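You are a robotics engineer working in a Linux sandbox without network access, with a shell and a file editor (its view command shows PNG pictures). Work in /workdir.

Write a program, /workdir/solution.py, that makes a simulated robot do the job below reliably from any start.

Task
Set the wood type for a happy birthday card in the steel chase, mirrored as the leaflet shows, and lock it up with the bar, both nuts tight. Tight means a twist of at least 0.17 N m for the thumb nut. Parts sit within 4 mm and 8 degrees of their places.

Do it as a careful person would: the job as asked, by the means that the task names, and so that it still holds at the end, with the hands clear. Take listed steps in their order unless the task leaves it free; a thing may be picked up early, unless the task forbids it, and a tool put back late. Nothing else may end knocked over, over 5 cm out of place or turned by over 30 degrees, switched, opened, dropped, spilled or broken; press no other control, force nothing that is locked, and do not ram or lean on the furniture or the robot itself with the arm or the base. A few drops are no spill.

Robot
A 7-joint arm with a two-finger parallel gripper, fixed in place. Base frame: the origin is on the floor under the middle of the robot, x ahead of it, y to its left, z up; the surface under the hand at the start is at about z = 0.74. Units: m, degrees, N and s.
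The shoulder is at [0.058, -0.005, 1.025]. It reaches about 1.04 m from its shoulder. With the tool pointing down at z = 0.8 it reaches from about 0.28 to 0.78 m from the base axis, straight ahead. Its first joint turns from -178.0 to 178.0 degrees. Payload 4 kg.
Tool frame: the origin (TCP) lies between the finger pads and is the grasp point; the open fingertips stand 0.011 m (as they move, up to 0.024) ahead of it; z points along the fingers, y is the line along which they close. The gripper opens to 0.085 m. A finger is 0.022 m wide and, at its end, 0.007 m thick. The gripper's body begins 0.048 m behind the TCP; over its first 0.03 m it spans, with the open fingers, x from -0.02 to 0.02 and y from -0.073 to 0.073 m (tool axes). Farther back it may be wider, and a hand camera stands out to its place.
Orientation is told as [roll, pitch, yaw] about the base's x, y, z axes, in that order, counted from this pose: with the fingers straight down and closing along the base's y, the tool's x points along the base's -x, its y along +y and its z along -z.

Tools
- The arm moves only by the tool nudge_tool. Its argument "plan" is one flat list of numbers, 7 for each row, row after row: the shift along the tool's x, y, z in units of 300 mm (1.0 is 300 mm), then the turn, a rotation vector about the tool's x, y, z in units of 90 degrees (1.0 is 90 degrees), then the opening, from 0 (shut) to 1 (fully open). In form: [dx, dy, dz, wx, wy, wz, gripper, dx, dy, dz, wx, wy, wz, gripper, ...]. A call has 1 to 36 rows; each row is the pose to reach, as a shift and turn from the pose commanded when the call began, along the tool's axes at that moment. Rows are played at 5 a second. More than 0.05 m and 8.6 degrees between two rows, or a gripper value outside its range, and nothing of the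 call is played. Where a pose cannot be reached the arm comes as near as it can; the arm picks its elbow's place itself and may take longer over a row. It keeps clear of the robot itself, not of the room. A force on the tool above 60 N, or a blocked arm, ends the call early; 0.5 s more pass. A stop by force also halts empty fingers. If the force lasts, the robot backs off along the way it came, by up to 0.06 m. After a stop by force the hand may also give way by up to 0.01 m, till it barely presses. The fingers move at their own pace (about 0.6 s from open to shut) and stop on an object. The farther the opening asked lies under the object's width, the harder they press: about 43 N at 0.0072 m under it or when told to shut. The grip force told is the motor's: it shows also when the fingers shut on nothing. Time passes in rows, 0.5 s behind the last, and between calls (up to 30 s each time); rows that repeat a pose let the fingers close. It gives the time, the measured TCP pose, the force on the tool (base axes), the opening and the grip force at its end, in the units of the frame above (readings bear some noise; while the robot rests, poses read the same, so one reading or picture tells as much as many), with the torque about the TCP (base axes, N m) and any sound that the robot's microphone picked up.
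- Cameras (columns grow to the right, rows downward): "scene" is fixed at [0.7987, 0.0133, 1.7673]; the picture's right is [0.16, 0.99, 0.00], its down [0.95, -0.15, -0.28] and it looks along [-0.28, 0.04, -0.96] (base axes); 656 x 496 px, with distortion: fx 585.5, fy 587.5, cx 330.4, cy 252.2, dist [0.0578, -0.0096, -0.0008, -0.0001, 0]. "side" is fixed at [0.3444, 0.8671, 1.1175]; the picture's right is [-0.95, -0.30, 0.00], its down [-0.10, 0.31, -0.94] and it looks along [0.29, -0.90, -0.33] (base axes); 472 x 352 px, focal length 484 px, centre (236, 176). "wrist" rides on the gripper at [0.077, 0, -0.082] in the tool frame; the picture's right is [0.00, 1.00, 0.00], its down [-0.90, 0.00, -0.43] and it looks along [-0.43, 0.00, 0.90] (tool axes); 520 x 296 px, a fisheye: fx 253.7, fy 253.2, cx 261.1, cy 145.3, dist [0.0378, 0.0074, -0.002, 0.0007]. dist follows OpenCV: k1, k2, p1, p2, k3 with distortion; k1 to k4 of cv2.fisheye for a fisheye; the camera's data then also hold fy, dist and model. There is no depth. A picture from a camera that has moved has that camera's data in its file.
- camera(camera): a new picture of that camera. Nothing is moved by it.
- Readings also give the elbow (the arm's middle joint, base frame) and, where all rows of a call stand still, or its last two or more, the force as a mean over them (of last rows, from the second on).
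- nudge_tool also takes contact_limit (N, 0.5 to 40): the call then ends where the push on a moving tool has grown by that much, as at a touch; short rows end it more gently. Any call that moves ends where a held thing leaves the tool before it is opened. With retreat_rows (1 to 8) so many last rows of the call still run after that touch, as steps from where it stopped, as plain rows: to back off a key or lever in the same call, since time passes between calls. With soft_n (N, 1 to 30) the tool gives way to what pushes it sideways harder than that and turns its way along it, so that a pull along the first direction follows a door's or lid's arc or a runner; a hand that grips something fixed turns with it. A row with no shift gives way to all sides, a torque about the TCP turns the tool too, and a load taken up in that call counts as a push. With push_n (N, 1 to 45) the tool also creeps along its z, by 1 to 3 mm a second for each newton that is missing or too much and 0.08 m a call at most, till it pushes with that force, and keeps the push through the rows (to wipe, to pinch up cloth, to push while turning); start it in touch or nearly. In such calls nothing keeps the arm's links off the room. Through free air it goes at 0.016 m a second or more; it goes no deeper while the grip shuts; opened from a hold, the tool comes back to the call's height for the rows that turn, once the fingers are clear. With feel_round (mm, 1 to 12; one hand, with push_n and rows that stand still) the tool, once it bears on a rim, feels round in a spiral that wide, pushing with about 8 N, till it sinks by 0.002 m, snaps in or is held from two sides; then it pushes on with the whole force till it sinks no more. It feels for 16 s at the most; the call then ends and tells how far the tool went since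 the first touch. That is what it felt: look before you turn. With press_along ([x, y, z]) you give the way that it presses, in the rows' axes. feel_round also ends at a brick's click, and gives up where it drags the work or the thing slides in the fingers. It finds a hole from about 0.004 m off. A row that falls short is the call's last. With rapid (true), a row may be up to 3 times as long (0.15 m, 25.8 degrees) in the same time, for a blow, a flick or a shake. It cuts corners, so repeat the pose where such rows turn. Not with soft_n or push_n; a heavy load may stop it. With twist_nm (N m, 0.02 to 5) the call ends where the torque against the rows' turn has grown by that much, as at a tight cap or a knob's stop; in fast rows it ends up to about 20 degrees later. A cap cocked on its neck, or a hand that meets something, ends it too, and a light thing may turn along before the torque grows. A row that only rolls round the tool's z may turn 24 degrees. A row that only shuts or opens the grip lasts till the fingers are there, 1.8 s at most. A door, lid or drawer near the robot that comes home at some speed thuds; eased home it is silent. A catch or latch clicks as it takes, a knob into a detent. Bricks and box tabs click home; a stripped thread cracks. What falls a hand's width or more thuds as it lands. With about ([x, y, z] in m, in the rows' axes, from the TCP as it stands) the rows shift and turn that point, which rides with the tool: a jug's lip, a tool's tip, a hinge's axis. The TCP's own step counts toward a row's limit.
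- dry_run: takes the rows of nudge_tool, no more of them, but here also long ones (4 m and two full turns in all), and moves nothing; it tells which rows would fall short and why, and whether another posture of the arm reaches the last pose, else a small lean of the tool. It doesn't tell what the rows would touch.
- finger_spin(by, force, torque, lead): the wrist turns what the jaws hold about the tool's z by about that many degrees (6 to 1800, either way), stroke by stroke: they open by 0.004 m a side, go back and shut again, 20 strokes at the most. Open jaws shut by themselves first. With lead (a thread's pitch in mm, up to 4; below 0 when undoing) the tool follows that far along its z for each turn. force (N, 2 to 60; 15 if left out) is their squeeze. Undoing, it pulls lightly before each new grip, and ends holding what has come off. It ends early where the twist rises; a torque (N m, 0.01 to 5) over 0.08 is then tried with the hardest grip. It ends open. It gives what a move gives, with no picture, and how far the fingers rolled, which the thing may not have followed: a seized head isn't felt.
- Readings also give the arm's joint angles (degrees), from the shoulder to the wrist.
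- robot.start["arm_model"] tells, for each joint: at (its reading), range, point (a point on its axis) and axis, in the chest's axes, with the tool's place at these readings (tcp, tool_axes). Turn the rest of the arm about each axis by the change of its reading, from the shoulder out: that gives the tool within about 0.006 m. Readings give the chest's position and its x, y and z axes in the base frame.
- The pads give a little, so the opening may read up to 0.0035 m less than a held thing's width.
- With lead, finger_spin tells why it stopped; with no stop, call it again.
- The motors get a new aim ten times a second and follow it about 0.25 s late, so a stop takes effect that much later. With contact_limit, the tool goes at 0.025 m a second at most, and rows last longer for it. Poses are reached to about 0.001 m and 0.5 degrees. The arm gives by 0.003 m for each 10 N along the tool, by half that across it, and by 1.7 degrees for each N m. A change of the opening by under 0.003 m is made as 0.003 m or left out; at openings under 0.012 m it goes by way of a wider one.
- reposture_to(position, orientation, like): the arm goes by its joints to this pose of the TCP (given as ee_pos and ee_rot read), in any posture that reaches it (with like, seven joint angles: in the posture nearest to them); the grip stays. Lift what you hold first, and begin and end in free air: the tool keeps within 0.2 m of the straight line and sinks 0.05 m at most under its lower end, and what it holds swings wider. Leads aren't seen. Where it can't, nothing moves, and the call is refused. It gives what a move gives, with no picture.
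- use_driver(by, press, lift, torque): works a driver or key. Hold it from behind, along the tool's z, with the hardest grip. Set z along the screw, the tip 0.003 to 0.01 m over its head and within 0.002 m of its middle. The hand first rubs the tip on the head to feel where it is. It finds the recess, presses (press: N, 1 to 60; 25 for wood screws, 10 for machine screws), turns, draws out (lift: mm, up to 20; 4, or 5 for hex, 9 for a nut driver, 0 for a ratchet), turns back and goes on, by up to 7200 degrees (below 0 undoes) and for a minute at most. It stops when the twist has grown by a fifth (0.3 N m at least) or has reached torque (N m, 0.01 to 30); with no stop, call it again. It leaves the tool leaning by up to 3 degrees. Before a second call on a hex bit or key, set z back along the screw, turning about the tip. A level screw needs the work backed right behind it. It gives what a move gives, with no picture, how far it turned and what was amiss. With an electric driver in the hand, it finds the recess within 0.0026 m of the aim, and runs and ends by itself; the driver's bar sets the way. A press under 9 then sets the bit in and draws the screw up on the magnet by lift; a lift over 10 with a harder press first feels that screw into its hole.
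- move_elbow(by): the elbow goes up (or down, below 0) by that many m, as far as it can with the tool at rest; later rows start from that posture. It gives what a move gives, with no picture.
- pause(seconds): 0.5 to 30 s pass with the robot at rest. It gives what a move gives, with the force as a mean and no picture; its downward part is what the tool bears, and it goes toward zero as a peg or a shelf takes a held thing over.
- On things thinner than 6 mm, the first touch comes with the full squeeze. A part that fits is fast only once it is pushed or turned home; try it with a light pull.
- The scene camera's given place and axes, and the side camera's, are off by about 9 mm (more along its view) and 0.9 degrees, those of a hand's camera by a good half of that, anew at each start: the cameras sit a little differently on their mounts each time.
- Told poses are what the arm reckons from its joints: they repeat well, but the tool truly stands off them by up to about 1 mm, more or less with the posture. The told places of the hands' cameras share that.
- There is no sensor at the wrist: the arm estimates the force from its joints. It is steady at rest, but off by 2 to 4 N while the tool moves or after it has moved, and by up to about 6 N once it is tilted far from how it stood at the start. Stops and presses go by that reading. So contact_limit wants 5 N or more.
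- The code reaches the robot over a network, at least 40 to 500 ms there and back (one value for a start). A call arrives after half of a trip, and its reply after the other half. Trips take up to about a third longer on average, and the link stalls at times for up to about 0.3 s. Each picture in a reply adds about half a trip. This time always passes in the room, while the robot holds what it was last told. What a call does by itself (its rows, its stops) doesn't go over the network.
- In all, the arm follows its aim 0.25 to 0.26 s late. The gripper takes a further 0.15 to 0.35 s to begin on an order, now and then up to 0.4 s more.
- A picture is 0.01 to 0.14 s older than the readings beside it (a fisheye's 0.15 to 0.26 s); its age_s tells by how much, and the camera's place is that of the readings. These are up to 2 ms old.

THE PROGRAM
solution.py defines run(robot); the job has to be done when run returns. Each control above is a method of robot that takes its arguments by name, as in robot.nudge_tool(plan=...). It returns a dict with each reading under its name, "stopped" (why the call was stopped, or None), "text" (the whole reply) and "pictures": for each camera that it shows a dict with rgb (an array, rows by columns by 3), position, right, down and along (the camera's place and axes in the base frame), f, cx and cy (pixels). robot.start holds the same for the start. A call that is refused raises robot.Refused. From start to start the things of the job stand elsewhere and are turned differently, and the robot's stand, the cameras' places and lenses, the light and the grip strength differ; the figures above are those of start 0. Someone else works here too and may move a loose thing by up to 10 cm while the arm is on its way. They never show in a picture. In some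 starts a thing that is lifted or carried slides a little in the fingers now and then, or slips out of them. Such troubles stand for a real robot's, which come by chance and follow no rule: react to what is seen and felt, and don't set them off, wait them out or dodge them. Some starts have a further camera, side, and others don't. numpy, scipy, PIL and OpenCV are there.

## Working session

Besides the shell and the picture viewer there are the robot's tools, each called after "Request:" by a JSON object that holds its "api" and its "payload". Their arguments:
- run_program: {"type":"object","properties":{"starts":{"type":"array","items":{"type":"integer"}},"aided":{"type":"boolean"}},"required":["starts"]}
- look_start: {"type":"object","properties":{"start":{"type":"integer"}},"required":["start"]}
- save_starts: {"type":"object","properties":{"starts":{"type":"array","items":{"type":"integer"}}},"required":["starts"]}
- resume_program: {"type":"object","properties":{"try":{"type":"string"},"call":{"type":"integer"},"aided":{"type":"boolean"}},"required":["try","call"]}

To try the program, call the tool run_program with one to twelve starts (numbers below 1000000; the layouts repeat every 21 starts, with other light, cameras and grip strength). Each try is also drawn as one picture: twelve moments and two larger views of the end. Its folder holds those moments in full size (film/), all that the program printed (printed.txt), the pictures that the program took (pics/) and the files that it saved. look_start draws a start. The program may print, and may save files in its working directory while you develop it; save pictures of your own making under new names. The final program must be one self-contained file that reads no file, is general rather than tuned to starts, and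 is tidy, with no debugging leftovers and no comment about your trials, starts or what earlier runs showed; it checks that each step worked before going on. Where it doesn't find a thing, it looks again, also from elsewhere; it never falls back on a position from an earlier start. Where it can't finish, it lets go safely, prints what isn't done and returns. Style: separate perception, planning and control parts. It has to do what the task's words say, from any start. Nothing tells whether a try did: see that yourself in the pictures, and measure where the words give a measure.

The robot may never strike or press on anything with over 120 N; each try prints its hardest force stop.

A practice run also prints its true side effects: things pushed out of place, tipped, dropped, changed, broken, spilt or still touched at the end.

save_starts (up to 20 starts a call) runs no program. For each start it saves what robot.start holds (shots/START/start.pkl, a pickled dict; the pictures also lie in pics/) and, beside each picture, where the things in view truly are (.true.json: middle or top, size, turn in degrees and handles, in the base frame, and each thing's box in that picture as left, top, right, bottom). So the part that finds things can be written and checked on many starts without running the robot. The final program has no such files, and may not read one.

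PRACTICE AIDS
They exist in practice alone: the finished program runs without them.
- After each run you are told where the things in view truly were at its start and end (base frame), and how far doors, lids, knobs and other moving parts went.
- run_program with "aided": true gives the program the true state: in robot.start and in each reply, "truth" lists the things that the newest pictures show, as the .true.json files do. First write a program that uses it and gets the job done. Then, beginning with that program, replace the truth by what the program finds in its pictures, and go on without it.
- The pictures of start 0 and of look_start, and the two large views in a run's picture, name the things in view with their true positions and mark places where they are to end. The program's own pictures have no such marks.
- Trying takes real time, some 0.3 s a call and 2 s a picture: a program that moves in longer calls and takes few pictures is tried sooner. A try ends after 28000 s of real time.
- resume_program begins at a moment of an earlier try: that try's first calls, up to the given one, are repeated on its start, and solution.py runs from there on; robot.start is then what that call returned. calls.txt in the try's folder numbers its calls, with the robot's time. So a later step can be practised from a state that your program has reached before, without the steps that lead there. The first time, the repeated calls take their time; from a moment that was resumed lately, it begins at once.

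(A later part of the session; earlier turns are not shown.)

```bash
cd /workdir; cat src/00_head.py src/10_shapes.py src/15_hand.py
```

```text
"""Sets a HAPPY BIRTHDAY forme in the steel chase and locks it up."""
import functools
import itertools
from collections import Counter
from dataclasses import dataclass

import cv2
import numpy as np
from scipy import ndimage
from scipy.optimize import linprog
from scipy.spatial.transform import Rotation

MM = 1e-3
DEG = np.pi / 180
UP = np.array([0.0, 0.0, 1.0])
TABLE = 0.740


# =============================================================================
# Geometry
# =============================================================================

def wrap(angle):
    return (angle + np.pi) % (2 * np.pi) - np.pi


def turn(rotvec):
    return cv2.Rodrigues(np.asarray(rotvec, float))[0]


def unit(v):
    return v / (np.linalg.norm(v, axis=-1, keepdims=True) + 1e-12)


class Pose:
    """A rigid placement: axes R (as columns) and origin p."""

    def __init__(self, p=(0, 0, 0), R=np.eye(3)):
        self.p, self.R = np.array(p, float), np.array(R, float)

    @staticmethod
    def flat(p, yaw=0.0):
        return Pose(p, turn(yaw * UP))

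    def __matmul__(self, other):
        return Pose(self.apply(other.p), self.R @ other.R)

    def inv(self):
        return Pose(-self.R.T @ self.p, self.R.T)

    def apply(self, points):
        return np.asarray(points, float) @ self.R.T + self.p

    def local(self, points):
        return (np.asarray(points, float) - self.p) @ self.R

    def shifted(self, by):
        return Pose(self.p + by, self.R)

    def moved(self, step):
        """Shifted by step[:3] and turned about its own origin by step[3:], in the outer axes."""
        return Pose(self.p + step[:3], turn(step[3:]) @ self.R)

    def step_to(self, other):
        return np.r_[other.p - self.p, Rotation.from_matrix(other.R @ self.R.T).as_rotvec()]

    @property
    def yaw(self):
        return np.arctan2(self.R[1, 0], self.R[0, 0])

    @property
    def tilt(self):
        return np.arccos(np.clip(abs(self.R[2, 2]), 0, 1))


FINGERS_DOWN = np.diag([-1.0, 1.0, -1.0])


def hand_pose(p, yaw, lean=(0, 0, 0)):
    """Fingers down, turned by yaw and then leaned by a level rotation vector."""
    return Pose(p, turn(lean) @ turn(yaw * UP) @ FINGERS_DOWN)


def yaw_and_lean(hand):
    axis = np.cross(UP, -hand.R[:, 2])
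    lean = unit(axis) * np.arctan2(np.linalg.norm(axis), -hand.R[2, 2])
    return Pose(R=turn(-lean) @ hand.R @ FINGERS_DOWN).yaw, lean


# =============================================================================
# The things of the job (sizes in mm, origin in the middle of the foot)
# =============================================================================

def box(x, y, z):
    """Lower and upper corner from three ranges; a single number is a range about zero."""
    return np.array([(-r, r) if np.isscalar(r) else r for r in (x, y, z)], float).T


def oval(a, b, x=0.0, y=0.0, corners=20):
    t = np.arange(corners) * 2 * np.pi / corners
    return np.c_[x + a * np.cos(t), y + b * np.sin(t)]


def box_distance(points, boxes):
    """Signed distance of each point from the nearest box."""
    out = np.maximum(boxes[:, 0] - points[:, None], points[:, None] - boxes[:, 1])
    return (np.linalg.norm(np.maximum(out, 0), axis=2) + np.minimum(out.max(2), 0)).min(1)


def drawn(outline, height, side=0):
    """Edges round an outline at that height. With side +1 or -1 they show only from without or within."""
    corners = np.c_[outline, np.full(len(outline), height)]
    following = np.roll(corners, -1, 0)
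    sense = side * np.sign(np.cross(corners, following)[:, 2].sum())
    return [(a, b, sense * np.cross(unit(b - a), UP)) for a, b in zip(corners, following)]


class Shape:
    """A rigid body: its solid boxes, and points along the edges that show in a picture.

    `boxes` are solid and show their edges, `fill` is only solid, and `lines` only show, from above.
    `symmetry` counts the turns about z that leave its outline alike. It rests upright or turned by one
    of `tips` (rotation vectors in degrees), and is sought by its outline at `level`, or else at its top.
    """

    def __init__(self, name, boxes=(), fill=(), lines=(), spacing=4.0, tint=None, symmetry=2, tips=(), level=None):
        self.name, self.tint, self.symmetry = name, tint, symmetry
        self.boxes = np.array([*boxes, *fill]) * MM
        self.low, self.high = self.boxes[:, 0].min(0), self.boxes[:, 1].max(0)
        self.corners = np.array(list(itertools.product(*zip(self.low, self.high))))
        self.middle = (self.low + self.high) / 2
        self.radius = np.linalg.norm(self.high - self.middle)
        edges = [edge for corners in boxes for edge in self._box_edges(corners, np.array(boxes), spacing)]
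        self.box_edge_count = len(edges)
        edges += [(point, unit(b - a), side) for a, b, side in lines for point in self._along(a, b, spacing)]
        points, self.tangents, self.sides = np.reshape(edges, (-1, 3, 3)).transpose(1, 0, 2)
        self.points = points * MM
        self.rests, self.levels = [], []
        for R in [turn(np.multiply(tip, DEG)) for tip in [(0, 0, 0), *tips]]:
            turned = self.corners @ R.T
            self.rests.append(Pose(-np.r_[(R @ self.middle)[:2], turned[:, 2].min()], R))
            self.levels.append(level * MM if level else np.ptp(turned[:, 2]))

    @staticmethod
    def _along(a, b, spacing):
        count = max(1, round(np.linalg.norm(b - a) / spacing))
        return a + (b - a) * ((np.arange(count) + 0.5) / count)[:, None]

    def _box_edges(self, corners, boxes, spacing):
        """The edges of one box, without those that lie flush in a face of the whole body."""
        for axis in range(3):
            tangent, u, v = np.roll(np.eye(3), -axis, 0)
            for a, b in itertools.product(corners, corners):
                start = a * u + b * v
                points = self._along(start + corners[0] * tangent, start + corners[1] * tangent, spacing)
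                solid = sum(box_distance(points + 0.2 * (i * u + j * v), boxes) < 0 for i in (-1, 1) for j in (-1, 1))
                yield from ((point, tangent, np.zeros(3)) for point in points[solid % 2 == 1])


@dataclass(eq=False)
class Thing:
    shape: Shape
    pose: Pose

    @property
    def middle(self):
        return self.pose.apply(self.shape.middle)

    @property
    def side(self):
        """Which of its shape's rests it is nearest to."""
        return int(np.argmax([rest.R[2] @ self.pose.R[2] for rest in self.shape.rests]))

    @property
    def slant(self):
        """How far it leans from that rest."""
        return np.arccos(np.clip(self.shape.rests[self.side].R[2] @ self.pose.R[2], -1, 1))

    def distance(self, points):
        return box_distance(self.pose.local(points), self.shape.boxes)

    def hides(self, points, eye):
        """Which of the points it hides from the eye."""
        start = self.pose.local(points)[:, None]
        way = self.pose.local(eye) - start + 1e-9
        a = (self.shape.boxes[:, 0] + 0.1 * MM - start) / way
        b = (self.shape.boxes[:, 1] - 0.1 * MM - start) / way
        enter, leave = np.minimum(a, b).max(2), np.maximum(a, b).min(2)
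        return np.any((leave > np.maximum(enter, 0)) & (enter < 1), 1)

    def edges_toward(self, eye):
        """Its edge points and their directions, as far as it does not hide them itself."""
        shape, count = self.shape, self.shape.box_edge_count
        points, sight = self.pose.apply(shape.points), self.pose.local(eye) - shape.points
        seen = ((sight * shape.sides).sum(1) >= 0) & (sight[:, 2] > 0)
        seen[:count] = ~self.hides(points[:count], eye)
        return points[seen], shape.tangents[seen] @ self.pose.R.T


def rounded(*corners):
    """An outline from corners (x, y), or (x, y, radius) where they are round."""
    points = []
    for i, (x, y, *radius) in enumerate(corners):
        corner = np.array([x, y], float)
        if radius:
            a, b = (unit(corners[k % len(corners)][:2] - corner) * radius[0] for k in (i - 1, i + 1))
            points += [corner + a * (1 - np.sin(t)) + b * (1 - np.cos(t)) for t in np.linspace(0, np.pi / 2, 5)]
        else:
            points.append(corner)
    return np.array(points)


def mirrored(*half):
    return rounded(*half, *[(-x, y) for x, y in half[::-1] if x])


def glyph_outlines(w=9.3, h=15.5, s=4.8):
    """The raised faces as seen from above, so in mirror writing: half width, half height, stroke."""
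    return {
        "H": [mirrored((w - s, s / 2), (w - s, h), (w, h), (w, -h), (w - s, -h), (w - s, -s / 2))],
        "A": [mirrored((3.5, h), (w, -h), (4.4, -h), (3.3, -9.5)), mirrored((0, 7.3), (2.4, -5.3))],
        "Y": [mirrored((0, 4.5), (4.5, h), (w, h), (s / 2, -1.7), (s / 2, -h))],
        "T": [mirrored((w, h), (w, h - s), (s / 2, h - s), (s / 2, -h))],
        "I": [mirrored((2.8, h), (2.8, -h))],
        "L": [rounded((w, h), (w, -h), (-w, -h), (-w, s - h), (w - s, s - h), (w - s, h))],
        "E": [rounded((w, h), (w, -h), (-w, -h), (-w, s - h), (w - s, s - h), (w - s, -s / 2), (-6.4, -s / 2),
                      (-6.4, s / 2), (w - s, s / 2), (w - s, h - s), (-w, h - s), (-w, h))],
        "D": [rounded((w, h), (w, -h), (-w, -h, 8), (-w, h, 8)),
              rounded((w - s, h - s), (w - s, s - h), (s - w, s - h, 3.2), (s - w, h - s, 3.2))],
        "P": [rounded((w, h), (w, -h), (w - s, -h), (w - s, -4), (-w, -4, 8), (-w, h, 8)),
              rounded((w - s, h - s), (w - s, 0.8), (s - w, 0.8, 3.2), (s - w, h - s, 3.2))],
        "R": [rounded((w, h), (w, -h), (w - s, -h), (w - s, -2.7), (0, -2.7), (-4.3, -h), (-w, -h), (-4.7, -1.9),
                      (-8, 0.6), (-w, 5), (-w, h, 8)),
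              rounded((w - s, h - s), (w - s, 2.1), (s - w, 2.1, 3.2), (s - w, h - s, 3.2))],
        "B": [rounded((w, h), (w, -h), (-w, -h, 7), (-w, -3.5), (-8.4, -0.5), (-6.3, 1.6), (-7.8, 3.8), (-8.2, 6),
                      (-8.2, h, 7)),
              rounded((w - s, h - s), (w - s, 3.4), (-3.4, 3.4, 2.5), (-3.4, h - s, 2.5)),
              rounded((w - s, -1.4), (w - s, s - h), (s - w, s - h, 2.5), (s - w, -1.4, 2.5))],
        "*": [oval(3, 3, corners=8)]
             + [oval(4.1, 2.4, 8, corners=10) @ turn(k * 45 * DEG * UP)[:2, :2] for k in range(8)],
    }


class Block(Shape):
    """A piece of wood type."""

    LENGTH, BODY, RELIEF, HEIGHT = 34.0, 20.3, 22.0, 23.3

    def __init__(self, name, outlines):
        self.width = {"I": 13.0, "*": 28.0}.get(name, 21.5)
        self.outlines, self.reversible = outlines, name in "HI*"
        relief = box(*np.vstack(outlines).max(0), (self.BODY, self.HEIGHT))
        silhouette = []
        for i, outline in enumerate(outlines):
            inked = -1 if i and name != "*" else 1
            silhouette += drawn(outline, self.BODY, inked) + drawn(outline, self.HEIGHT, -inked)
        super().__init__(name, [box(self.width / 2, self.LENGTH / 2, (0, self.BODY))], [relief], silhouette,
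                         spacing=2.5, tint="wood",
                         tips=[(0, 90, 0), (0, -90, 0), (90, 0, 0), (-90, 0, 0), (0, 180, 0)])


def holes(x, radius, height):
    return drawn(oval(radius, radius, x, corners=12), height) + drawn(oval(radius, radius, -x, corners=12), height)


BLOCKS = {name: Block(name, outlines) for name, outlines in glyph_outlines().items()}
CHASE = Shape("chase", [box(134.5, 64.5, (0, 6)), box(96.7, (51.2, 64.5), (6, 15.5)),
                        box((83.1, 96.7), (-35.6, 51.2), (6, 15.5)), box((-96.7, -83.1), (-35.6, 51.2), (6, 15.5))],
              [box((x - 3, x + 3), (y - 3, y + 3), (6, top)) for x, y, top in
               [(55, 7, 16), (-55, 7, 16), (119, -48, 22), (-119, -48, 22)]], spacing=5, tint="grey", symmetry=1, level=10)
SPACER = Shape("spacer", [box(82, 9, (0, 15))], lines=holes(55, 3.4, 15),
               tint="red", tips=[(90, 0, 0)])
BAR = Shape("bar", [box(132, 10.9, (0, 6.8)), box(19.4, 4.8, (6.8, 20.5))],
            lines=holes(119, 3.45, 6.8), tint="grey", level=7)
NUT = Shape("nut", fill=[box(10.8, 4.5, (0, 10)), box(8.2, 8.2, (0, 10)), box(4.5, 10.8, (0, 10))], tint="brass",
            symmetry=32, lines=drawn(oval(11.8, 11.8, corners=32), 10) + drawn(oval(11.9, 11.9), 0, 1) + drawn(oval(3, 3), 10))
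TRAY = Shape("tray", [box(92.4, 99.8, (0, 5)), box(92.4, (95.2, 99.8), (5, 11)), box(92.4, (-99.8, -95.2), (5, 11)),
                      box((87.8, 92.4), 95.2, (5, 11)), box((-92.4, -87.8), 95.2, (5, 11))], spacing=10, tint="wood")
BOARD = Shape("board", [box(135, 47.3, (0, 6)), box((30, 40), 47.3, (6, 14)), box((-40, -30), 47.3, (6, 14))],
              spacing=8, tint="wood", level=8)
LEAFLET = Shape("leaflet", fill=[box(215, (0, 310), (-60, 0))], spacing=12, tint="grey", symmetry=1, level=8,
                lines=drawn(mirrored((215, 0), (215, 310)), 0))
LEAFLET.rests = [Pose([0, 0, 8 * MM], turn([60 * DEG, 0, 0]))]


# =============================================================================
# The hand and the arm
# =============================================================================

MAX_OPENING = 0.085
PAD_HALF_WIDTH = 0.011
CAMERA_IN_HAND = Pose([0.077, 0, -0.08165], turn([0, -25.48 * DEG, 0]) @ turn(90 * DEG * UP))


def fingertip(opening):
    """How far the fingertips stand ahead of the TCP."""
    return np.sqrt(0.0567 ** 2 - (opening / 2 - 0.0055) ** 2) - 0.032


def finger_boxes(opening):
    """Pads, their backing and the links of both fingers, in mm."""
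    gap, tip = opening / 2 / MM, fingertip(opening) / MM
    one = [box(11, (gap, gap + 7), (tip - 38, tip)),
           box(11, (gap + 7, gap + 13), (tip - 38, tip - 8)),
           box(14, (gap + 2, gap + 22), (tip - 50, tip - 28)),
           box(20, (max(gap - 14, 0), gap + 31), (-60, tip - 44))]
    return one + [np.sort(corners * [1, -1, 1], 0) for corners in one]


PALM_BOXES = [box(20, 73, (-78, -48)), box(38, 64, (-145, -78))]
WRIST_BOXES = [box((38, 100), 22, (-125, -70)), box(55, 55, (-350, -145))]
```

```bash
cd /workdir; cat src/20_view.py src/30_find.py
```

```text
# =============================================================================
# Perception: the hand's camera
# =============================================================================

class Camera:
    """What all pictures share: how the camera truly sits on its mount, and its colour balance."""

    def __init__(self):
        self.mount = Pose()
        self.gain = np.ones(3, np.float32)


class View:
    """One picture of the hand's fisheye camera, with the things that ride on the hand."""

    def __init__(self, picture, hand, camera, riders=()):
        self.camera, self.riders, self.hand = camera, list(riders), hand
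        self.rgb = picture["rgb"].astype(np.float32)
        self.focal = np.array([picture["f"], picture["fy"]])
        self.centre = np.array([picture["cx"], picture["cy"]])
        self.bend = np.r_[picture["dist"][::-1], 1]
        u, _, vt = np.linalg.svd(np.stack([picture[axis] for axis in ("right", "down", "along")], 1))
        self.told = Pose(hand.p + u @ vt @ CAMERA_IN_HAND.R.T @ CAMERA_IN_HAND.p, u @ vt)

    @property
    def eye(self):
        return self.told @ self.camera.mount

    def project(self, points):
        q = self.eye.local(points)
        off_axis = np.hypot(q[..., 0], q[..., 1]) + 1e-12
        angle = np.minimum(np.arctan2(off_axis, q[..., 2]), 1.6)
        return q[..., :2] * (angle * np.polyval(self.bend, angle ** 2) / off_axis)[..., None] * self.focal + self.centre

    def sample(self, pixels):
        """Balanced colours at an array of pixel places."""
        grid = pixels.reshape(len(pixels), -1, 2).astype(np.float32)
        colours = cv2.remap(self.rgb, grid, None, cv2.INTER_CUBIC, borderMode=cv2.BORDER_REPLICATE)
        return colours.reshape(*pixels.shape[:-1], 3) * self.camera.gain

    def shows(self, points, things=()):
        """Which points are in the picture, and hidden neither by the hand nor by the things."""
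        pixels = self.project(points)
        seen = np.all((pixels > 4) & (pixels < np.array(self.rgb.shape[1::-1]) - 5), 1)
        for thing in [*self.riders, *things]:
            seen[seen] = ~thing.hides(points[seen], self.eye.p)
        return seen

    def find_edges(self, points, tangents, span):
        """The strongest edge within `span` pixels across each edge point: normal, offset, contrast."""
        pixels = self.project(points)
        along = unit(self.project(points + 0.1 * MM * tangents) - pixels)
        across = along[:, ::-1] * [-1, 1]
        steps = np.arange(-span - 1, span + 1.01, 0.5)
        strips = self.sample(pixels[:, None, None] + np.array([-1, 0, 1])[:, None, None] * along[:, None, None]
                             + steps[:, None] * across[:, None, None])
        slope = np.linalg.norm((strips[:, :, 2:] - strips[:, :, :-2]).mean(1), axis=2)
        skew = np.linalg.norm(strips[:, 2, 2:-2] - strips[:, 0, 2:-2], axis=2) / 2
        before, here, after, steps = slope[:, :-2], slope[:, 1:-1], slope[:, 2:], steps[2:-2]
        contrast = np.where((here >= before) & (here >= after), np.maximum(here - skew, 0), 0)
        best = np.arange(len(points)), np.argmax(np.sqrt(contrast) * (1 - 0.5 * (steps / span) ** 2), 1)
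        curve = np.minimum(before[best] - 2 * here[best] + after[best], -1e-6)
        return across, steps[best[1]] + np.clip((before[best] - after[best]) / (4 * curve), -0.5, 0.5), contrast[best]


# =============================================================================
# Perception: fitting a shape's edges to pictures
# =============================================================================

def near(thing, things, margin=0.03):
    return [other for other in things if other is not thing
            and np.linalg.norm(other.middle - thing.middle) < other.shape.radius + thing.shape.radius + margin]


def match_edges(thing, view, scene, span):
    """For the thing's visible edge points: where they are, the offset of the picture's edge in pixels,
    how that offset changes as the point moves, and how clear the edge is (0 to 1)."""
    points, tangents = thing.edges_toward(view.eye.p)
    seen = view.shows(points, scene)
    points, tangents = points[seen], tangents[seen]
    if not len(points):
        return points, np.zeros(0), points, np.zeros(0)
    across, offset, contrast = view.find_edges(points, tangents, span)
    pixels = view.project(points + np.r_[np.zeros((1, 3)), 0.1 * MM * np.eye(3)][:, None])
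    gradient = ((pixels[1:] - pixels[0]) * across).sum(2).T / (0.1 * MM)
    return points, offset, gradient, contrast ** 2 / (contrast ** 2 + 10 ** 2)


def robust_solve(J, offset, weight, stiffness, drift, scale):
    """The step that best explains the offsets, outliers aside, against a spring back along `drift`."""
    step = np.zeros(J.shape[1])
    for width in scale * np.array([4, 3, 2, 1.5, 1, 1, 1]):
        w = weight / (1 + ((offset - J @ step) / width) ** 2) / 0.7 ** 2
        step = np.linalg.solve((J.T * w) @ J + stiffness, (J.T * w) @ offset - stiffness @ drift)
    return step


def fit(thing, views, scene, spread, spans=(5, 3, 2, 1.5), axes=np.eye(3), camera=None):
    """The thing moved so that its edges lie on those in the pictures.

    `spread` tells how far it may be from where it is given: shifts (mm) and turns (degrees) along `axes`.
    Each picture may be off by a little. With `camera`, its seat on the mount is fitted too.
    """
    scene, start = near(thing, scene), thing.pose
    frame, units = np.kron(np.eye(2), axes), np.repeat([MM, DEG], 3)
    stiffness = np.eye(12 + 3 * len(views)) / (0.15 * MM) ** 2
    stiffness[:6, :6] = frame @ np.diag((units * spread) ** -2) @ frame.T
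    stiffness[6:12, 6:12] = np.diag((units * np.repeat([5, 1], 3)) ** -2)
    for span in spans:
        rows = []
        for i, view in enumerate(views):
            points, offset, gradient, clarity = match_edges(thing, view, scene, span)
            J = np.zeros((len(points), len(stiffness)))
            J[:, :6] = np.c_[gradient, np.cross(points - thing.pose.p, gradient)]
            J[:, 12 + 3 * i:15 + 3 * i] = gradient
            if camera:
                J[:, 6:12] = -np.c_[gradient @ view.told.R, np.cross(points - view.eye.p, gradient) @ view.told.R]
            rows.append((J, offset, clarity))
        drift = np.r_[start.step_to(thing.pose), np.zeros(len(stiffness) - 6)]
        step = robust_solve(*map(np.concatenate, zip(*rows)), stiffness, drift, max(0.35, span / 5))
        thing = Thing(thing.shape, thing.pose.moved(step[:6]))
        if camera:
            camera.mount = camera.mount.moved(step[6:12])
    return thing


def support(thing, views, scene):
    """The share of the thing's visible edges that the pictures bear out; low if little of it is in sight."""
    matches = [match_edges(thing, view, near(thing, scene), 2) for view in views]
    hits = np.concatenate([clarity * np.exp(-(offset / 1.2) ** 4) for _, offset, _, clarity in matches])
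    return hits.sum() / max(len(hits), 0.1 * len(thing.shape.points))


# =============================================================================
# Perception: searching pictures for things
# =============================================================================

TABLE_COLOUR = np.array([180, 110, 62], np.float32)


def balance(views):
    """The colour gains that give the table top its usual colour."""
    colours = np.vstack([view.rgb[:170:3, ::3].reshape(-1, 3) for view in views]).astype(np.float32)
    brown = (colours[:, 0] > 1.25 * colours[:, 1]) & (colours[:, 0] > 40)
    return TABLE_COLOUR / np.median(colours[brown], 0)


def ramp(x, zero, one):
    return np.clip((x - zero) / (one - zero), 0, 1)


def tint_of(colours, name):
    """How much each colour is that of a material, 0 to 1."""
    r, g, b = np.moveaxis(colours, -1, 0)
    warm, yellow = (r - b) / (r + 20), (2 * g - r - b) / (r + g + 20)
    if name == "grey":
        return ramp(warm, 0.36, 0.24) * ramp(abs(yellow - 0.02), 0.14, 0.08)
    if name == "wood":
        return ramp(warm, 0.1, 0.25) * ramp(yellow, -0.05, -0.01)
    if name == "brass":
        return np.maximum(ramp(warm, 0.5, 0.62) * ramp(yellow, -0.03, 0.02), ramp(g, 190, 230))
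    if name == "red":
        return ramp(yellow, -0.13, -0.2)
    return ramp(warm, 0.3, 0.15) * ramp(yellow, 0.12, 0.2)


class Patch:
    """A grid over a part of the table; its columns run along x, its rows along y."""

    def __init__(self, centre, half, cell):
        counts = np.ceil(np.broadcast_to(half, 2) / cell)
        self.cell = cell
        self.places = np.stack(np.meshgrid(*(c + cell * np.arange(-n, n + 1) for c, n in zip(centre, counts))), -1)

    def at(self, level):
        return np.dstack([self.places, np.full(self.places.shape[:2], level)])

    def rectify(self, view, level, scene):
        """The picture laid on this level, and a weight: 0 out of sight, most where seen from straight above."""
        points = self.at(level)
        coarse = points[::3, ::3]
        seen = view.shows(coarse.reshape(-1, 3), scene).reshape(coarse.shape[:2])
        seen = ndimage.minimum_filter(seen, 3).repeat(3, 0).repeat(3, 1)[:points.shape[0], :points.shape[1]]
        return view.sample(view.project(points)), seen * unit(view.eye.p - points)[..., 2] ** 8

    def merge(self, views, level, scene, features):
        """The weighted mean, over all views, of maps made from their colours."""
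        total, weights = 0, 1e-3
        for view in views:
            colours, weight = self.rectify(view, level, scene)
            total, weights = total + features(colours) * weight[..., None], weights + weight
        return (total / weights[..., None]).astype(np.float32)

    def outlines(self, views, level, tint, scene):
        """Maps of the edges' directions (cosine and sine of twice their angle) and of a tint."""
        def features(colours):
            dy, dx = np.gradient(colours, axis=(0, 1))
            edge = ((dx + 1j * dy) ** 2).sum(2)
            edge /= abs(edge) + 12 ** 2
            return np.dstack([edge.real, edge.imag, tint_of(colours, tint)])

        return cv2.GaussianBlur(self.merge(views, level, scene, features), None, 0.7)

    def peaks(self, score, count, apart):
        """Indices of the highest cells that lie that far apart."""
        tops = np.argwhere(score >= ndimage.maximum_filter(score, int(2 * apart / self.cell) | 1))
        return [tuple(top) for top in tops[np.argsort(-score[tuple(tops.T)])[:count]]]


def correlate(image, kernel):
    half = len(kernel) // 2
    return cv2.matchTemplate(cv2.copyMakeBorder(image, *[half] * 4, cv2.BORDER_CONSTANT), kernel, cv2.TM_CCORR)


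@functools.lru_cache(2000)
def stencil(shape, side, yaw, cell):
    """What a shape that rests on that side looks like on the maps of Patch.outlines."""
    thing = Thing(shape, Pose.flat((0, 0, 0), yaw) @ shape.rests[side])
    points, tangents = thing.pose.apply(shape.points), shape.tangents @ thing.pose.R.T
    level = (abs(points[:, 2] - shape.levels[side]) < 9 * MM) & (abs(tangents[:, 2]) < 0.5)
    points, tangents = points[level], tangents[level]
    grid = Patch((0, 0), np.linalg.norm(points[:, :2], axis=1).max() + 6 * cell, cell).at(3 * MM)
    kernel = np.zeros(grid.shape, np.float32)
    columns, rows = np.round(points[:, :2] / cell).astype(int).T + len(kernel) // 2
    direction = -(tangents[:, 0] + 1j * tangents[:, 1]) ** 2
    np.add.at(kernel, (rows, columns), np.c_[direction.real, direction.imag, 0 * rows] / len(points))
    inside = (thing.distance(grid.reshape(-1, 3)) < 0).reshape(grid.shape[:2])
    around = ndimage.binary_dilation(inside, iterations=5) & ~ndimage.binary_dilation(inside)
    kernel[..., 2] = 0.5 * (inside / inside.sum() - around / around.sum())
    return kernel


def scan_outline(shape, side, floor, views, patch, scene, count):
    """Likely places, as (score, thing), of a shape that rests on that side and that floor."""
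    maps = patch.outlines(views, floor + shape.levels[side], shape.tint, scene)
    yaws = np.arange(0, 2 * np.pi / shape.symmetry, 2 * patch.cell / shape.radius)
    score, yaw = best_of((correlate(maps, stencil(shape, side, yaw, patch.cell)), yaw) for yaw in yaws)
    return [(score[top], Thing(shape, Pose.flat([*patch.places[top], floor], yaw[top]) @ shape.rests[side]))
            for top in patch.peaks(score, count, shape.radius / 3)]


def best_of(scored):
    """Cell by cell, the highest of several maps, and the label that came with it."""
    best, labels = -np.inf, 0
    for score, label in scored:
        best, labels = np.maximum(best, score), np.where(score > best, label, labels)
    return best, labels


def bareness(colours):
    """High on bare wood and on the mat, and low on the inked faces, also where they shine."""
    r, g, b = np.moveaxis(colours, -1, 0)
    return 1.3 * r - b + 2.5 * np.maximum(g - r, 0)


@functools.lru_cache(2000)
def glyph_pattern(block, yaw, cell):
    """The block's top as a window, and in it bare wood against ink, with mean 0 and length 1."""
    half, fine = int(0.024 / cell), 5
    size = (2 * half + 1) * fine

    def painted(outlines):
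        corners = [(outline @ turn(-yaw * UP)[:2, :2] * MM / cell * fine + (size - 1) / 2) * 16 for outline in outlines]
        image = cv2.fillPoly(np.zeros((size, size), np.float32), [c.round().astype(np.int32) for c in corners], 1, shift=4)
        return cv2.resize(image, (2 * half + 1,) * 2, interpolation=cv2.INTER_AREA)

    x, y = block.width / 2 + 0.7, block.LENGTH / 2 + 0.7
    window = (painted([mirrored((x, y), (x, -y))]) > 0.5).astype(np.float32)
    ink = cv2.GaussianBlur(painted(block.outlines), None, 0.8 * MM / cell)
    pattern = window * (ink[window > 0].mean() - ink)
    return window, pattern / np.linalg.norm(pattern)


def scan_glyphs(level, views, patch, scene):
    """For each place where an inked face may lie at that level, the likeliest few blocks."""
    maps = patch.merge(views, level, scene, lambda colours: bareness(colours)[..., None] - 150)[..., 0]

    @functools.lru_cache(40)
    def contrast(width, step):
        window, _ = glyph_pattern(next(b for b in BLOCKS.values() if b.width == width), step * 10 * DEG, patch.cell)
        variance = correlate(maps ** 2, window) - correlate(maps, window) ** 2 / window.sum()
        return np.sqrt(np.maximum(variance, 0) + 12 ** 2 * window.sum())

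    found = [(block, *best_of((correlate(maps, glyph_pattern(block, step * 10 * DEG, patch.cell)[1])
                               / contrast(block.width, step % 18), step * 10 * DEG)
                              for step in range(18 if block.reversible else 36))) for block in BLOCKS.values()]
    score = np.max([scores for _, scores, _ in found], 0)
    places = []
    for row, column in patch.peaks(score, 60, 0.008):
        if score[row, column] < 0.42:
            break
        around = np.s_[max(row - 5, 0):row + 6, max(column - 5, 0):column + 6]
        guesses = []
        for block, scores, yaws in sorted(found, key=lambda entry: -entry[1][around].max())[:4]:
            top = np.unravel_index(scores[around].argmax(), scores[around].shape)
            guesses.append(Thing(block, Pose.flat([*patch.places[around][top], level - Block.RELIEF * MM], yaws[around][top])))
        places.append(guesses + [Thing(daisy.shape, daisy.pose @ Pose.flat((0, 0, 0), petals * 45 * DEG))
                                 for daisy in guesses if daisy.shape.name == "*" for petals in (1, 2, 3)])
    return places


def face_points(block):
    window, _ = glyph_pattern(block.shape, 0.0, MM)
    return block.pose.apply(Patch((0, 0), (len(window) // 2 - 0.5) * MM, MM).at(Block.RELIEF * MM)[window > 0])


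def likeness(thing, views, scene):
    """How well the pictures show the block's inked face where it should be; None if they do not see it."""
    window, pattern = glyph_pattern(thing.shape, 0.0, MM)
    face = face_points(thing)
    scores, weights = [], []
    for view in views:
        facing = unit(view.eye.p - thing.middle) @ thing.pose.R[:, 2]
        seen = view.shows(face, near(thing, scene))
        if facing > 0.3 and seen.mean() > 0.75:
            bare = bareness(view.sample(view.project(face[seen])))
            expected = pattern[window > 0][seen]
            scores.append(np.mean((expected - expected.mean()) * bare) / expected.std() / np.hypot(bare.std(), 8))
            weights.append(bare.std() * (facing / np.linalg.norm(view.eye.p - thing.middle)) ** 3)
    return np.average(scores, weights=weights) if scores else None
```

```bash
cd /workdir; cat src/35_bench.py src/40_plan.py
```

```text
# =============================================================================
# Perception: what stands where
# =============================================================================

RESTING = (4, 4, 0.1, 0.1, 0.1, 10)
LEANING = (4, 4, 5, 6, 6, 10)
FIXTURES = (LEAFLET, CHASE, TRAY, BOARD)


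class Bench:
    """The things on the table, as they were last seen."""

    def __init__(self):
        self.table = TABLE
        self.things = []
        self.mat = np.zeros((0, 3))

    def all(self, *shapes):
        return [thing for thing in self.things if thing.shape in shapes]

    @property
    def chase(self):
        return self.all(CHASE)[0]

    def floor(self, places):
        """The height of the table, or of the trays, board and chase on it, at these places."""
        heights = np.full(len(places), self.table)
        for thing in self.all(CHASE, TRAY, BOARD):
            q = thing.pose.local(places)[:, None, :2]
            over = np.all((q > thing.shape.boxes[:, 0, :2]) & (q < thing.shape.boxes[:, 1, :2]), 2)
            tops = np.where(over, thing.pose.p[2] + thing.shape.boxes[:, 1, 2], 0)
            heights = np.maximum(heights, tops.max(1))
        return heights

    def restings(self, guess):
        """The ways in which a level thing about there would come to rest; on a step it leans."""
        if guess.shape in FIXTURES:
            return [guess]
        corners = guess.pose.apply(guess.shape.corners)
        top = np.r_[guess.middle[:2], corners[:, 2].max()]
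        foot = np.unique(np.round(guess.pose.apply(guess.shape.points) - top, 4) * [1, 1, 0], axis=0)
        foot = np.vstack([foot, foot / 2])
        planes = []
        for shift in 4 * MM * np.array([(0, 0, 0), (1, 0, 0), (-1, 0, 0), (0, 1, 0), (0, -1, 0)]):
            heights = self.floor(top + shift + foot)
            plane = np.r_[0, 0, heights[0]] if np.ptp(heights) == 0 else linprog(
                UP, -(foot + UP), -heights, bounds=[(-0.7, 0.7), (-0.7, 0.7), (None, None)]).x
            if all(abs((foot + UP) @ (plane - other)).max() > 1.5 * MM for other in planes):
                planes.append(plane)
        things = []
        for a, b, height in planes:
            lean = unit(np.array([b, -a, 0])) * np.arctan(np.hypot(a, b))
            origin = np.r_[top[:2], height + np.ptp(corners[:, 2])]
            things.append(Thing(guess.shape, Pose(origin, turn(lean)) @ guess.pose.shifted(-top)))
        return things

    def is_free(self, thing):
        """Whether no known thing takes up its room."""
        inner = thing.pose.apply(thing.shape.middle + 0.55 * (thing.shape.points[::3] - thing.shape.middle))
        return all(np.mean(other.distance(inner) < 0) < 0.15 for other in near(thing, self.things, 0))

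    def evidence(self, thing, views, scene=None):
        """How well the pictures bear the thing out: 0.6 to 0.9 where it is there."""
        scene = self.things if scene is None else scene
        edges = support(thing, views, scene)
        face = likeness(thing, views, scene) if isinstance(thing.shape, Block) else None
        return edges if face is None else (edges + 2 * face) / 3

    def settle(self, guesses, views, instead_of=None, spans=(5, 3, 2, 1.5)):
        """The best fit near some guesses, with its evidence: as it rests, unless the pictures say otherwise."""
        scene = [thing for thing in self.things if thing is not instead_of]
        fits = [fit(guess, views, scene, LEANING if guess.slant > DEG and len(views) > 1 else RESTING, spans)
                for guess in guesses]
        score, thing = max(((self.evidence(t, views, scene), t) for t in fits), key=lambda entry: entry[0])
        if len(views) > 1:
            free = fit(thing, views, scene, LEANING, spans)
            gain = self.evidence(free, views, scene) - score
            if gain > 0.03 and abs(free.pose.apply(free.shape.corners) - thing.pose.apply(free.shape.corners)).max() > 2 * MM:
                return score + gain, free
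        return score, thing

    def discover(self, shape, views, patch, count=1, side=0, floors=(0,), least=0.45):
        """Adds up to `count` things of a shape that the pictures show and that are not known yet."""
        guesses = [guess for floor in floors for guess in
                   scan_outline(shape, side, self.table + floor * MM, views, patch, self.all(LEAFLET), count + 4)]
        found = []
        for score, guess in guesses:
            restings = [thing for thing in self.restings(guess) if self.is_free(thing)]
            if score > 0.3 and restings:
                evidence, thing = self.settle(restings, views_of(guess, views))
                found += [(score + evidence, thing)] if evidence > least else []
        return self._adopt(found, count)

    def discover_type(self, views, patch, height=25):
        """Adds the blocks whose inked faces show about that many mm over the table."""
        found = []
        for guesses in scan_glyphs(self.table + height * MM, views, patch, self.all(LEAFLET)):
            close = views_of(guesses[0], views)
            if self.is_free(guesses[0]) and is_inked_wood(guesses[0], close):
                restings = [thing for guess in guesses for thing in self.restings(guess)]
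                evidence, thing = self.settle(restings, close, spans=(3, 2, 1.5))
                found += [(evidence, thing)] if evidence > 0.6 else []
        return self._adopt(found, len(found))

    def discover_mat(self, views):
        """Notes places well within the open part of the cutting mat."""
        patch = Patch((0.6, 0), (0.3, 0.6), 0.005)
        green = patch.merge(views, self.table, self.all(LEAFLET), lambda colours: tint_of(colours, "mat")[..., None])
        inner = ndimage.distance_transform_edt(cv2.blur(green, (3, 3)) > 0.5) * patch.cell > 0.03
        places = patch.at(self.table)[::3, ::3][inner[::3, ::3]]
        self.mat = places[np.linalg.norm(places - self.chase.pose.p, axis=1) < 0.3]

    def follow_chase(self, views):
        """Refits the chase, and moves what lies in it along. False if it is not about where it was."""
        chase = self.chase
        seen = fit(chase, views, self.things, (2, 2, 0.1, 0.03, 0.03, 2), (3, 2, 1.5))
        if support(seen, views, self.things) < 0.4:
            return False
        shift = seen.pose @ chase.pose.inv()
        for thing in self.things:
            if thing is chase or self.in_chase(thing):
                thing.pose = shift @ thing.pose
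        return True

    def in_chase(self, thing):
        return thing.shape not in FIXTURES and np.all(abs(self.chase.pose.local(thing.middle)[:2]) < CHASE.high[:2])

    def confirm(self, thing, views):
        """Refits a known thing; False if the pictures do not show it about where it was."""
        evidence, seen = self.settle([thing], views_of(thing, views), thing)
        if evidence > (0.55 if isinstance(thing.shape, Block) and thing.side == 0 else 0.45):
            thing.pose = seen.pose
            return True
        return False

    def forget_gone(self, views, centre, radius):
        """Drops the loose things about a place that should be in plain sight and are not."""
        for thing in [t for t in self.things if t.shape not in FIXTURES]:
            if np.linalg.norm((thing.middle - centre)[:2]) < radius:
                clear = [view for view in views_of(thing, views) if in_plain_sight(thing, view, self.things)]
                if clear and self.evidence(thing, clear) < 0.4 and not self.confirm(thing, clear):
                    self.things.remove(thing)

    def _adopt(self, found, count):
        added = []
        for _, thing in sorted(found, key=lambda entry: -entry[0]):
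            if len(added) < count and self.is_free(thing):
                added.append(thing)
                self.things.append(thing)
        return added


def views_of(thing, views, count=4):
    """The few views that show the thing best."""
    points = thing.pose.apply(thing.shape.points[::4])
    sights = [view.eye.p - thing.middle for view in views]
    worth = np.array([view.shows(points).mean() * sight[2] / (sight @ sight) for view, sight in zip(views, sights)])
    return [views[i] for i in np.argsort(-worth)[:count] if worth[i] >= 0.3 * worth.max()]


def in_plain_sight(thing, view, scene):
    points = thing.edges_toward(view.eye.p)[0]
    return unit(view.eye.p - thing.middle)[2] > 0.65 and view.shows(points, near(thing, scene)).mean() > 0.6


def is_inked_wood(block, views):
    """Whether there is wood about the block's face, and no wood's colour where its ink should be."""
    window, pattern = glyph_pattern(block.shape, 0.0, MM)
    colours = np.mean([view.sample(view.project(face_points(block))) for view in views], 0)
    inked = pattern[window > 0] < 0.7 * pattern.min()
    return (tint_of(colours[pattern[window > 0] > 0], "wood").mean() > 0.3
            and bareness(colours[inked]).mean() < 0.8 * bareness(colours[~inked]).mean())


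def find_in_hand(load, view):
    """The load as the picture shows it in the hand, where it may have slid and swung; None if it is not seen."""
    def fitted(step, spans):
        guess = Thing(load.shape, view.hand @ Pose(np.multiply(step[:3], MM), turn([0, step[3] * DEG, 0])) @ load.pose)
        thing = fit(guess, [view], [], (3, 1, 1, 0.5, 3, 1), spans, view.hand.R)
        return support(thing, [view], []), Thing(load.shape, view.hand.inv() @ thing.pose)

    score, thing = fitted((0, 0, 0, 0), (6, 4, 2.5, 1.5))
    if score < 0.6:
        trials = [fitted((x, 0, z, pitch), (8, 5, 3, 1.5)) for x in (-4, 0, 4) for z in (0, 4) for pitch in (-10, 0, 10)]
        score, thing = max([(score + 0.03, thing), *trials], key=lambda entry: entry[0])
    return thing if score > 0.4 else None


# =============================================================================
# Planning: reach, clearance and routes
# =============================================================================

SHOULDER = np.array([0.06, 0.0, 1.0247])
WRIST_BEHIND = 0.3095
ARM_SPAN = 0.72
CARRY_HEIGHT = 0.048


def bearing(p):
    return np.arctan2(p[1] - SHOULDER[1], p[0] - SHOULDER[0])


def outward(p):
    return np.array([np.cos(bearing(p)), np.sin(bearing(p)), 0])


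def wrist_turn(p, yaw):
    """About what the last joint reads with the hand at p and this yaw."""
    return wrap(yaw + np.pi - bearing(p))


def reachable(hand):
    wrist = hand.apply([0, 0, -WRIST_BEHIND]) - SHOULDER
    return (0.33 < np.linalg.norm(wrist) < ARM_SPAN and hand.R[:, 2] @ outward(hand.p) > -0.45
            and abs(wrist_turn(hand.p, yaw_and_lean(hand)[0])) < 155 * DEG)


@functools.lru_cache(100)
def hand_skin(opening):
    """Points on the hand, for an opening in whole mm, and the room that each of them wants."""
    points, margins = [], []
    wants = [(3, 1.0), (4, 1.5), (7, 3), (9, 4)] * 2 + [(12, 6)] * 2 + [(12, 8), (22, 10)]
    for (low, high), (spacing, margin) in zip(finger_boxes(opening * MM) + PALM_BOXES + WRIST_BOXES, wants):
        axes = [np.linspace(a, b, int((b - a) / spacing) + 2) for a, b in zip(low, high)]
        grid = np.stack(np.meshgrid(*axes), -1).reshape(-1, 3)
        skin = grid[np.any((grid == low) | (grid == high), 1)]
        points.append(skin)
        margins.append(np.full(len(skin), margin))
    return np.vstack(points) * MM, np.concatenate(margins) * MM


def room(points, margins, things, table):
    """By how much the points keep more than their margins from the table and the things (0.02 at most)."""
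    least = min(0.02, (points[:, 2] - margins).min() - table)
    for thing in things:
        close = np.linalg.norm(points - thing.middle, axis=1) < thing.shape.radius + 0.03
        if close.any():
            spare = 0.012 if thing.shape is LEAFLET else 0
            least = min(least, (thing.distance(points[close]) - margins[close]).min() - spare)
    return least


def clearance(hand, opening, things, table):
    points, margins = hand_skin(round(opening / MM))
    return room(hand.apply(points), margins, things, table)


def interpolate(start, joint, goals, pace):
    """Poses along straight legs, such that the wrist never turns through the end of its range."""
    p, (yaw, lean) = start.p, yaw_and_lean(start)
    yaw = joint + wrap(wrist_turn(p, yaw) - joint) + bearing(p) - np.pi
    path = []
    for goal in goals:
        to_yaw, to_lean = yaw_and_lean(goal)
        nearest = yaw + wrap(to_yaw - yaw)
        if abs(nearest - yaw) < 30 * DEG and abs(nearest + np.pi - bearing(goal.p)) < 200 * DEG:
            to_yaw = nearest
        else:
            to_yaw = wrist_turn(goal.p, to_yaw) + bearing(goal.p) - np.pi
        swing = abs(to_yaw - yaw) + np.linalg.norm(to_lean - lean)
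        count = int(max(np.linalg.norm(goal.p - p) / pace, swing / (8 * DEG))) + 1
        for t in np.arange(1, count + 1) / count:
            path.append(hand_pose(p + t * (goal.p - p), yaw + t * (to_yaw - yaw), lean + t * (to_lean - lean)))
        p, yaw, lean = goal.p, to_yaw, to_lean
    return path


def raised(hand, opening, load, height):
    """The hand lifted, if need be, so that neither it nor its load hangs below that height."""
    points = hand_skin(round(opening / MM))[0]
    if load:
        points = np.vstack([points, load.pose.apply(load.shape.corners)])
    return hand.shifted(max(0, height - hand.apply(points)[:, 2].min()) * UP)


def route(start, joint, goal, opening, load, bench):
    """Poses that lead up, across and down to the goal, clear of everything; None if there are none."""
    def is_clear(hand):
        return (clearance(hand, opening, bench.things, bench.table) > 0.004 and
                (not load or room((hand @ load.pose).apply(load.shape.points), 0.006, bench.things, bench.table) > 0))

    for extra in (0, 0.02, 0.06, 0.15, 0.27):
        first, last = (raised(pose, opening, load, bench.table + CARRY_HEIGHT + extra) for pose in (start, goal))
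        hub = np.r_[bench.chase.pose.p[:2], max(first.p[2], last.p[2])] if bench.all(CHASE) else first.p
        for via in ([], [Pose(hub, first.R), Pose(hub, last.R)]):
            if all(map(is_clear, interpolate(first, joint, [*via, last], 0.04)[:-1])):
                legs = [first, *via, last, goal]
                return [pose for pose, before in zip(legs, [start, *legs]) if abs(before.step_to(pose)).max() > 1e-4]
    return None


# =============================================================================
# Planning: where to look from
# =============================================================================

def facing(target, distance, yaw, lean):
    """The hand pose that has the target at that distance, in the part of the picture above the fingers."""
    hand = hand_pose((0, 0, 0), yaw, lean)
    eye = hand @ CAMERA_IN_HAND
    return hand.shifted(target - distance * eye.R @ unit(np.array([0, -0.15, 1])) - eye.p)


def can_look(hand, bench):
    return reachable(hand) and clearance(hand, MAX_OPENING, bench.things, bench.table) > 0.015


def overview_poses():
    """High places that see the whole table between them."""
    poses = []
    for radius, angle, lean in [(0.48, 0, 8), (0.48, -42, 8), (0.66, -34, 22), (0.66, -11, 22), (0.66, 11, 22),
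                                (0.66, 34, 22), (0.48, 42, 8)]:
        out = turn(angle * DEG * UP)[:, 0]
        hand = hand_pose((0, 0, 0), angle * DEG + np.pi, np.cross(out, UP) * lean * DEG)
        poses.append(hand.shifted(np.r_[SHOULDER[:2], 1.18] + radius * out - hand.apply(CAMERA_IN_HAND.p)))
    return poses


def poses_around(target, bench):
    """Places all round a target, turned and leaned in many ways, from which the camera's seat shows."""
    poses = []
    for swing, roll, pitch in [(135, 0, 0), (90, 0, 25), (45, 0, -12), (0, 25, 10), (0, -25, 10), (-45, 0, -12),
                               (-90, 0, 25), (-135, 0, 0)]:
        yaw = bearing(target) + np.pi + swing * DEG
        lean = turn(yaw * UP) @ [roll * DEG, pitch * DEG, 0]
        options = (facing(target, distance, yaw, lean + more * DEG * np.cross(outward(target), UP))
                   for more in (0, 10, 20) for distance in (0.21, 0.26, 0.32))
        poses += itertools.islice((hand for hand in options if can_look(hand, bench)), 1)
    return poses


def poses_over(target, offsets, distance, bench, yaw=None):
    """Like poses that look at the target, shifted by the offsets (away from the robot, and to its left)."""
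    neutral = bearing(target) + np.pi
    yaws = ([] if yaw is None else [yaw]) + [neutral + swing * DEG for swing in (0, 45, -45, 90, -90, 140, -140)]
    for farther, lean, yaw in itertools.product((0, 0.05, 0.12), (8, 0, 20, 32, 45), yaws):
        hand = facing(target, distance + farther, yaw, lean * DEG * np.cross(outward(target), UP))
        poses = [hand.shifted(turn(yaw * UP) @ [-ahead, -left, 0]) for ahead, left in offsets]
        if all(can_look(pose, bench) for pose in poses):
            return poses
    return []
```

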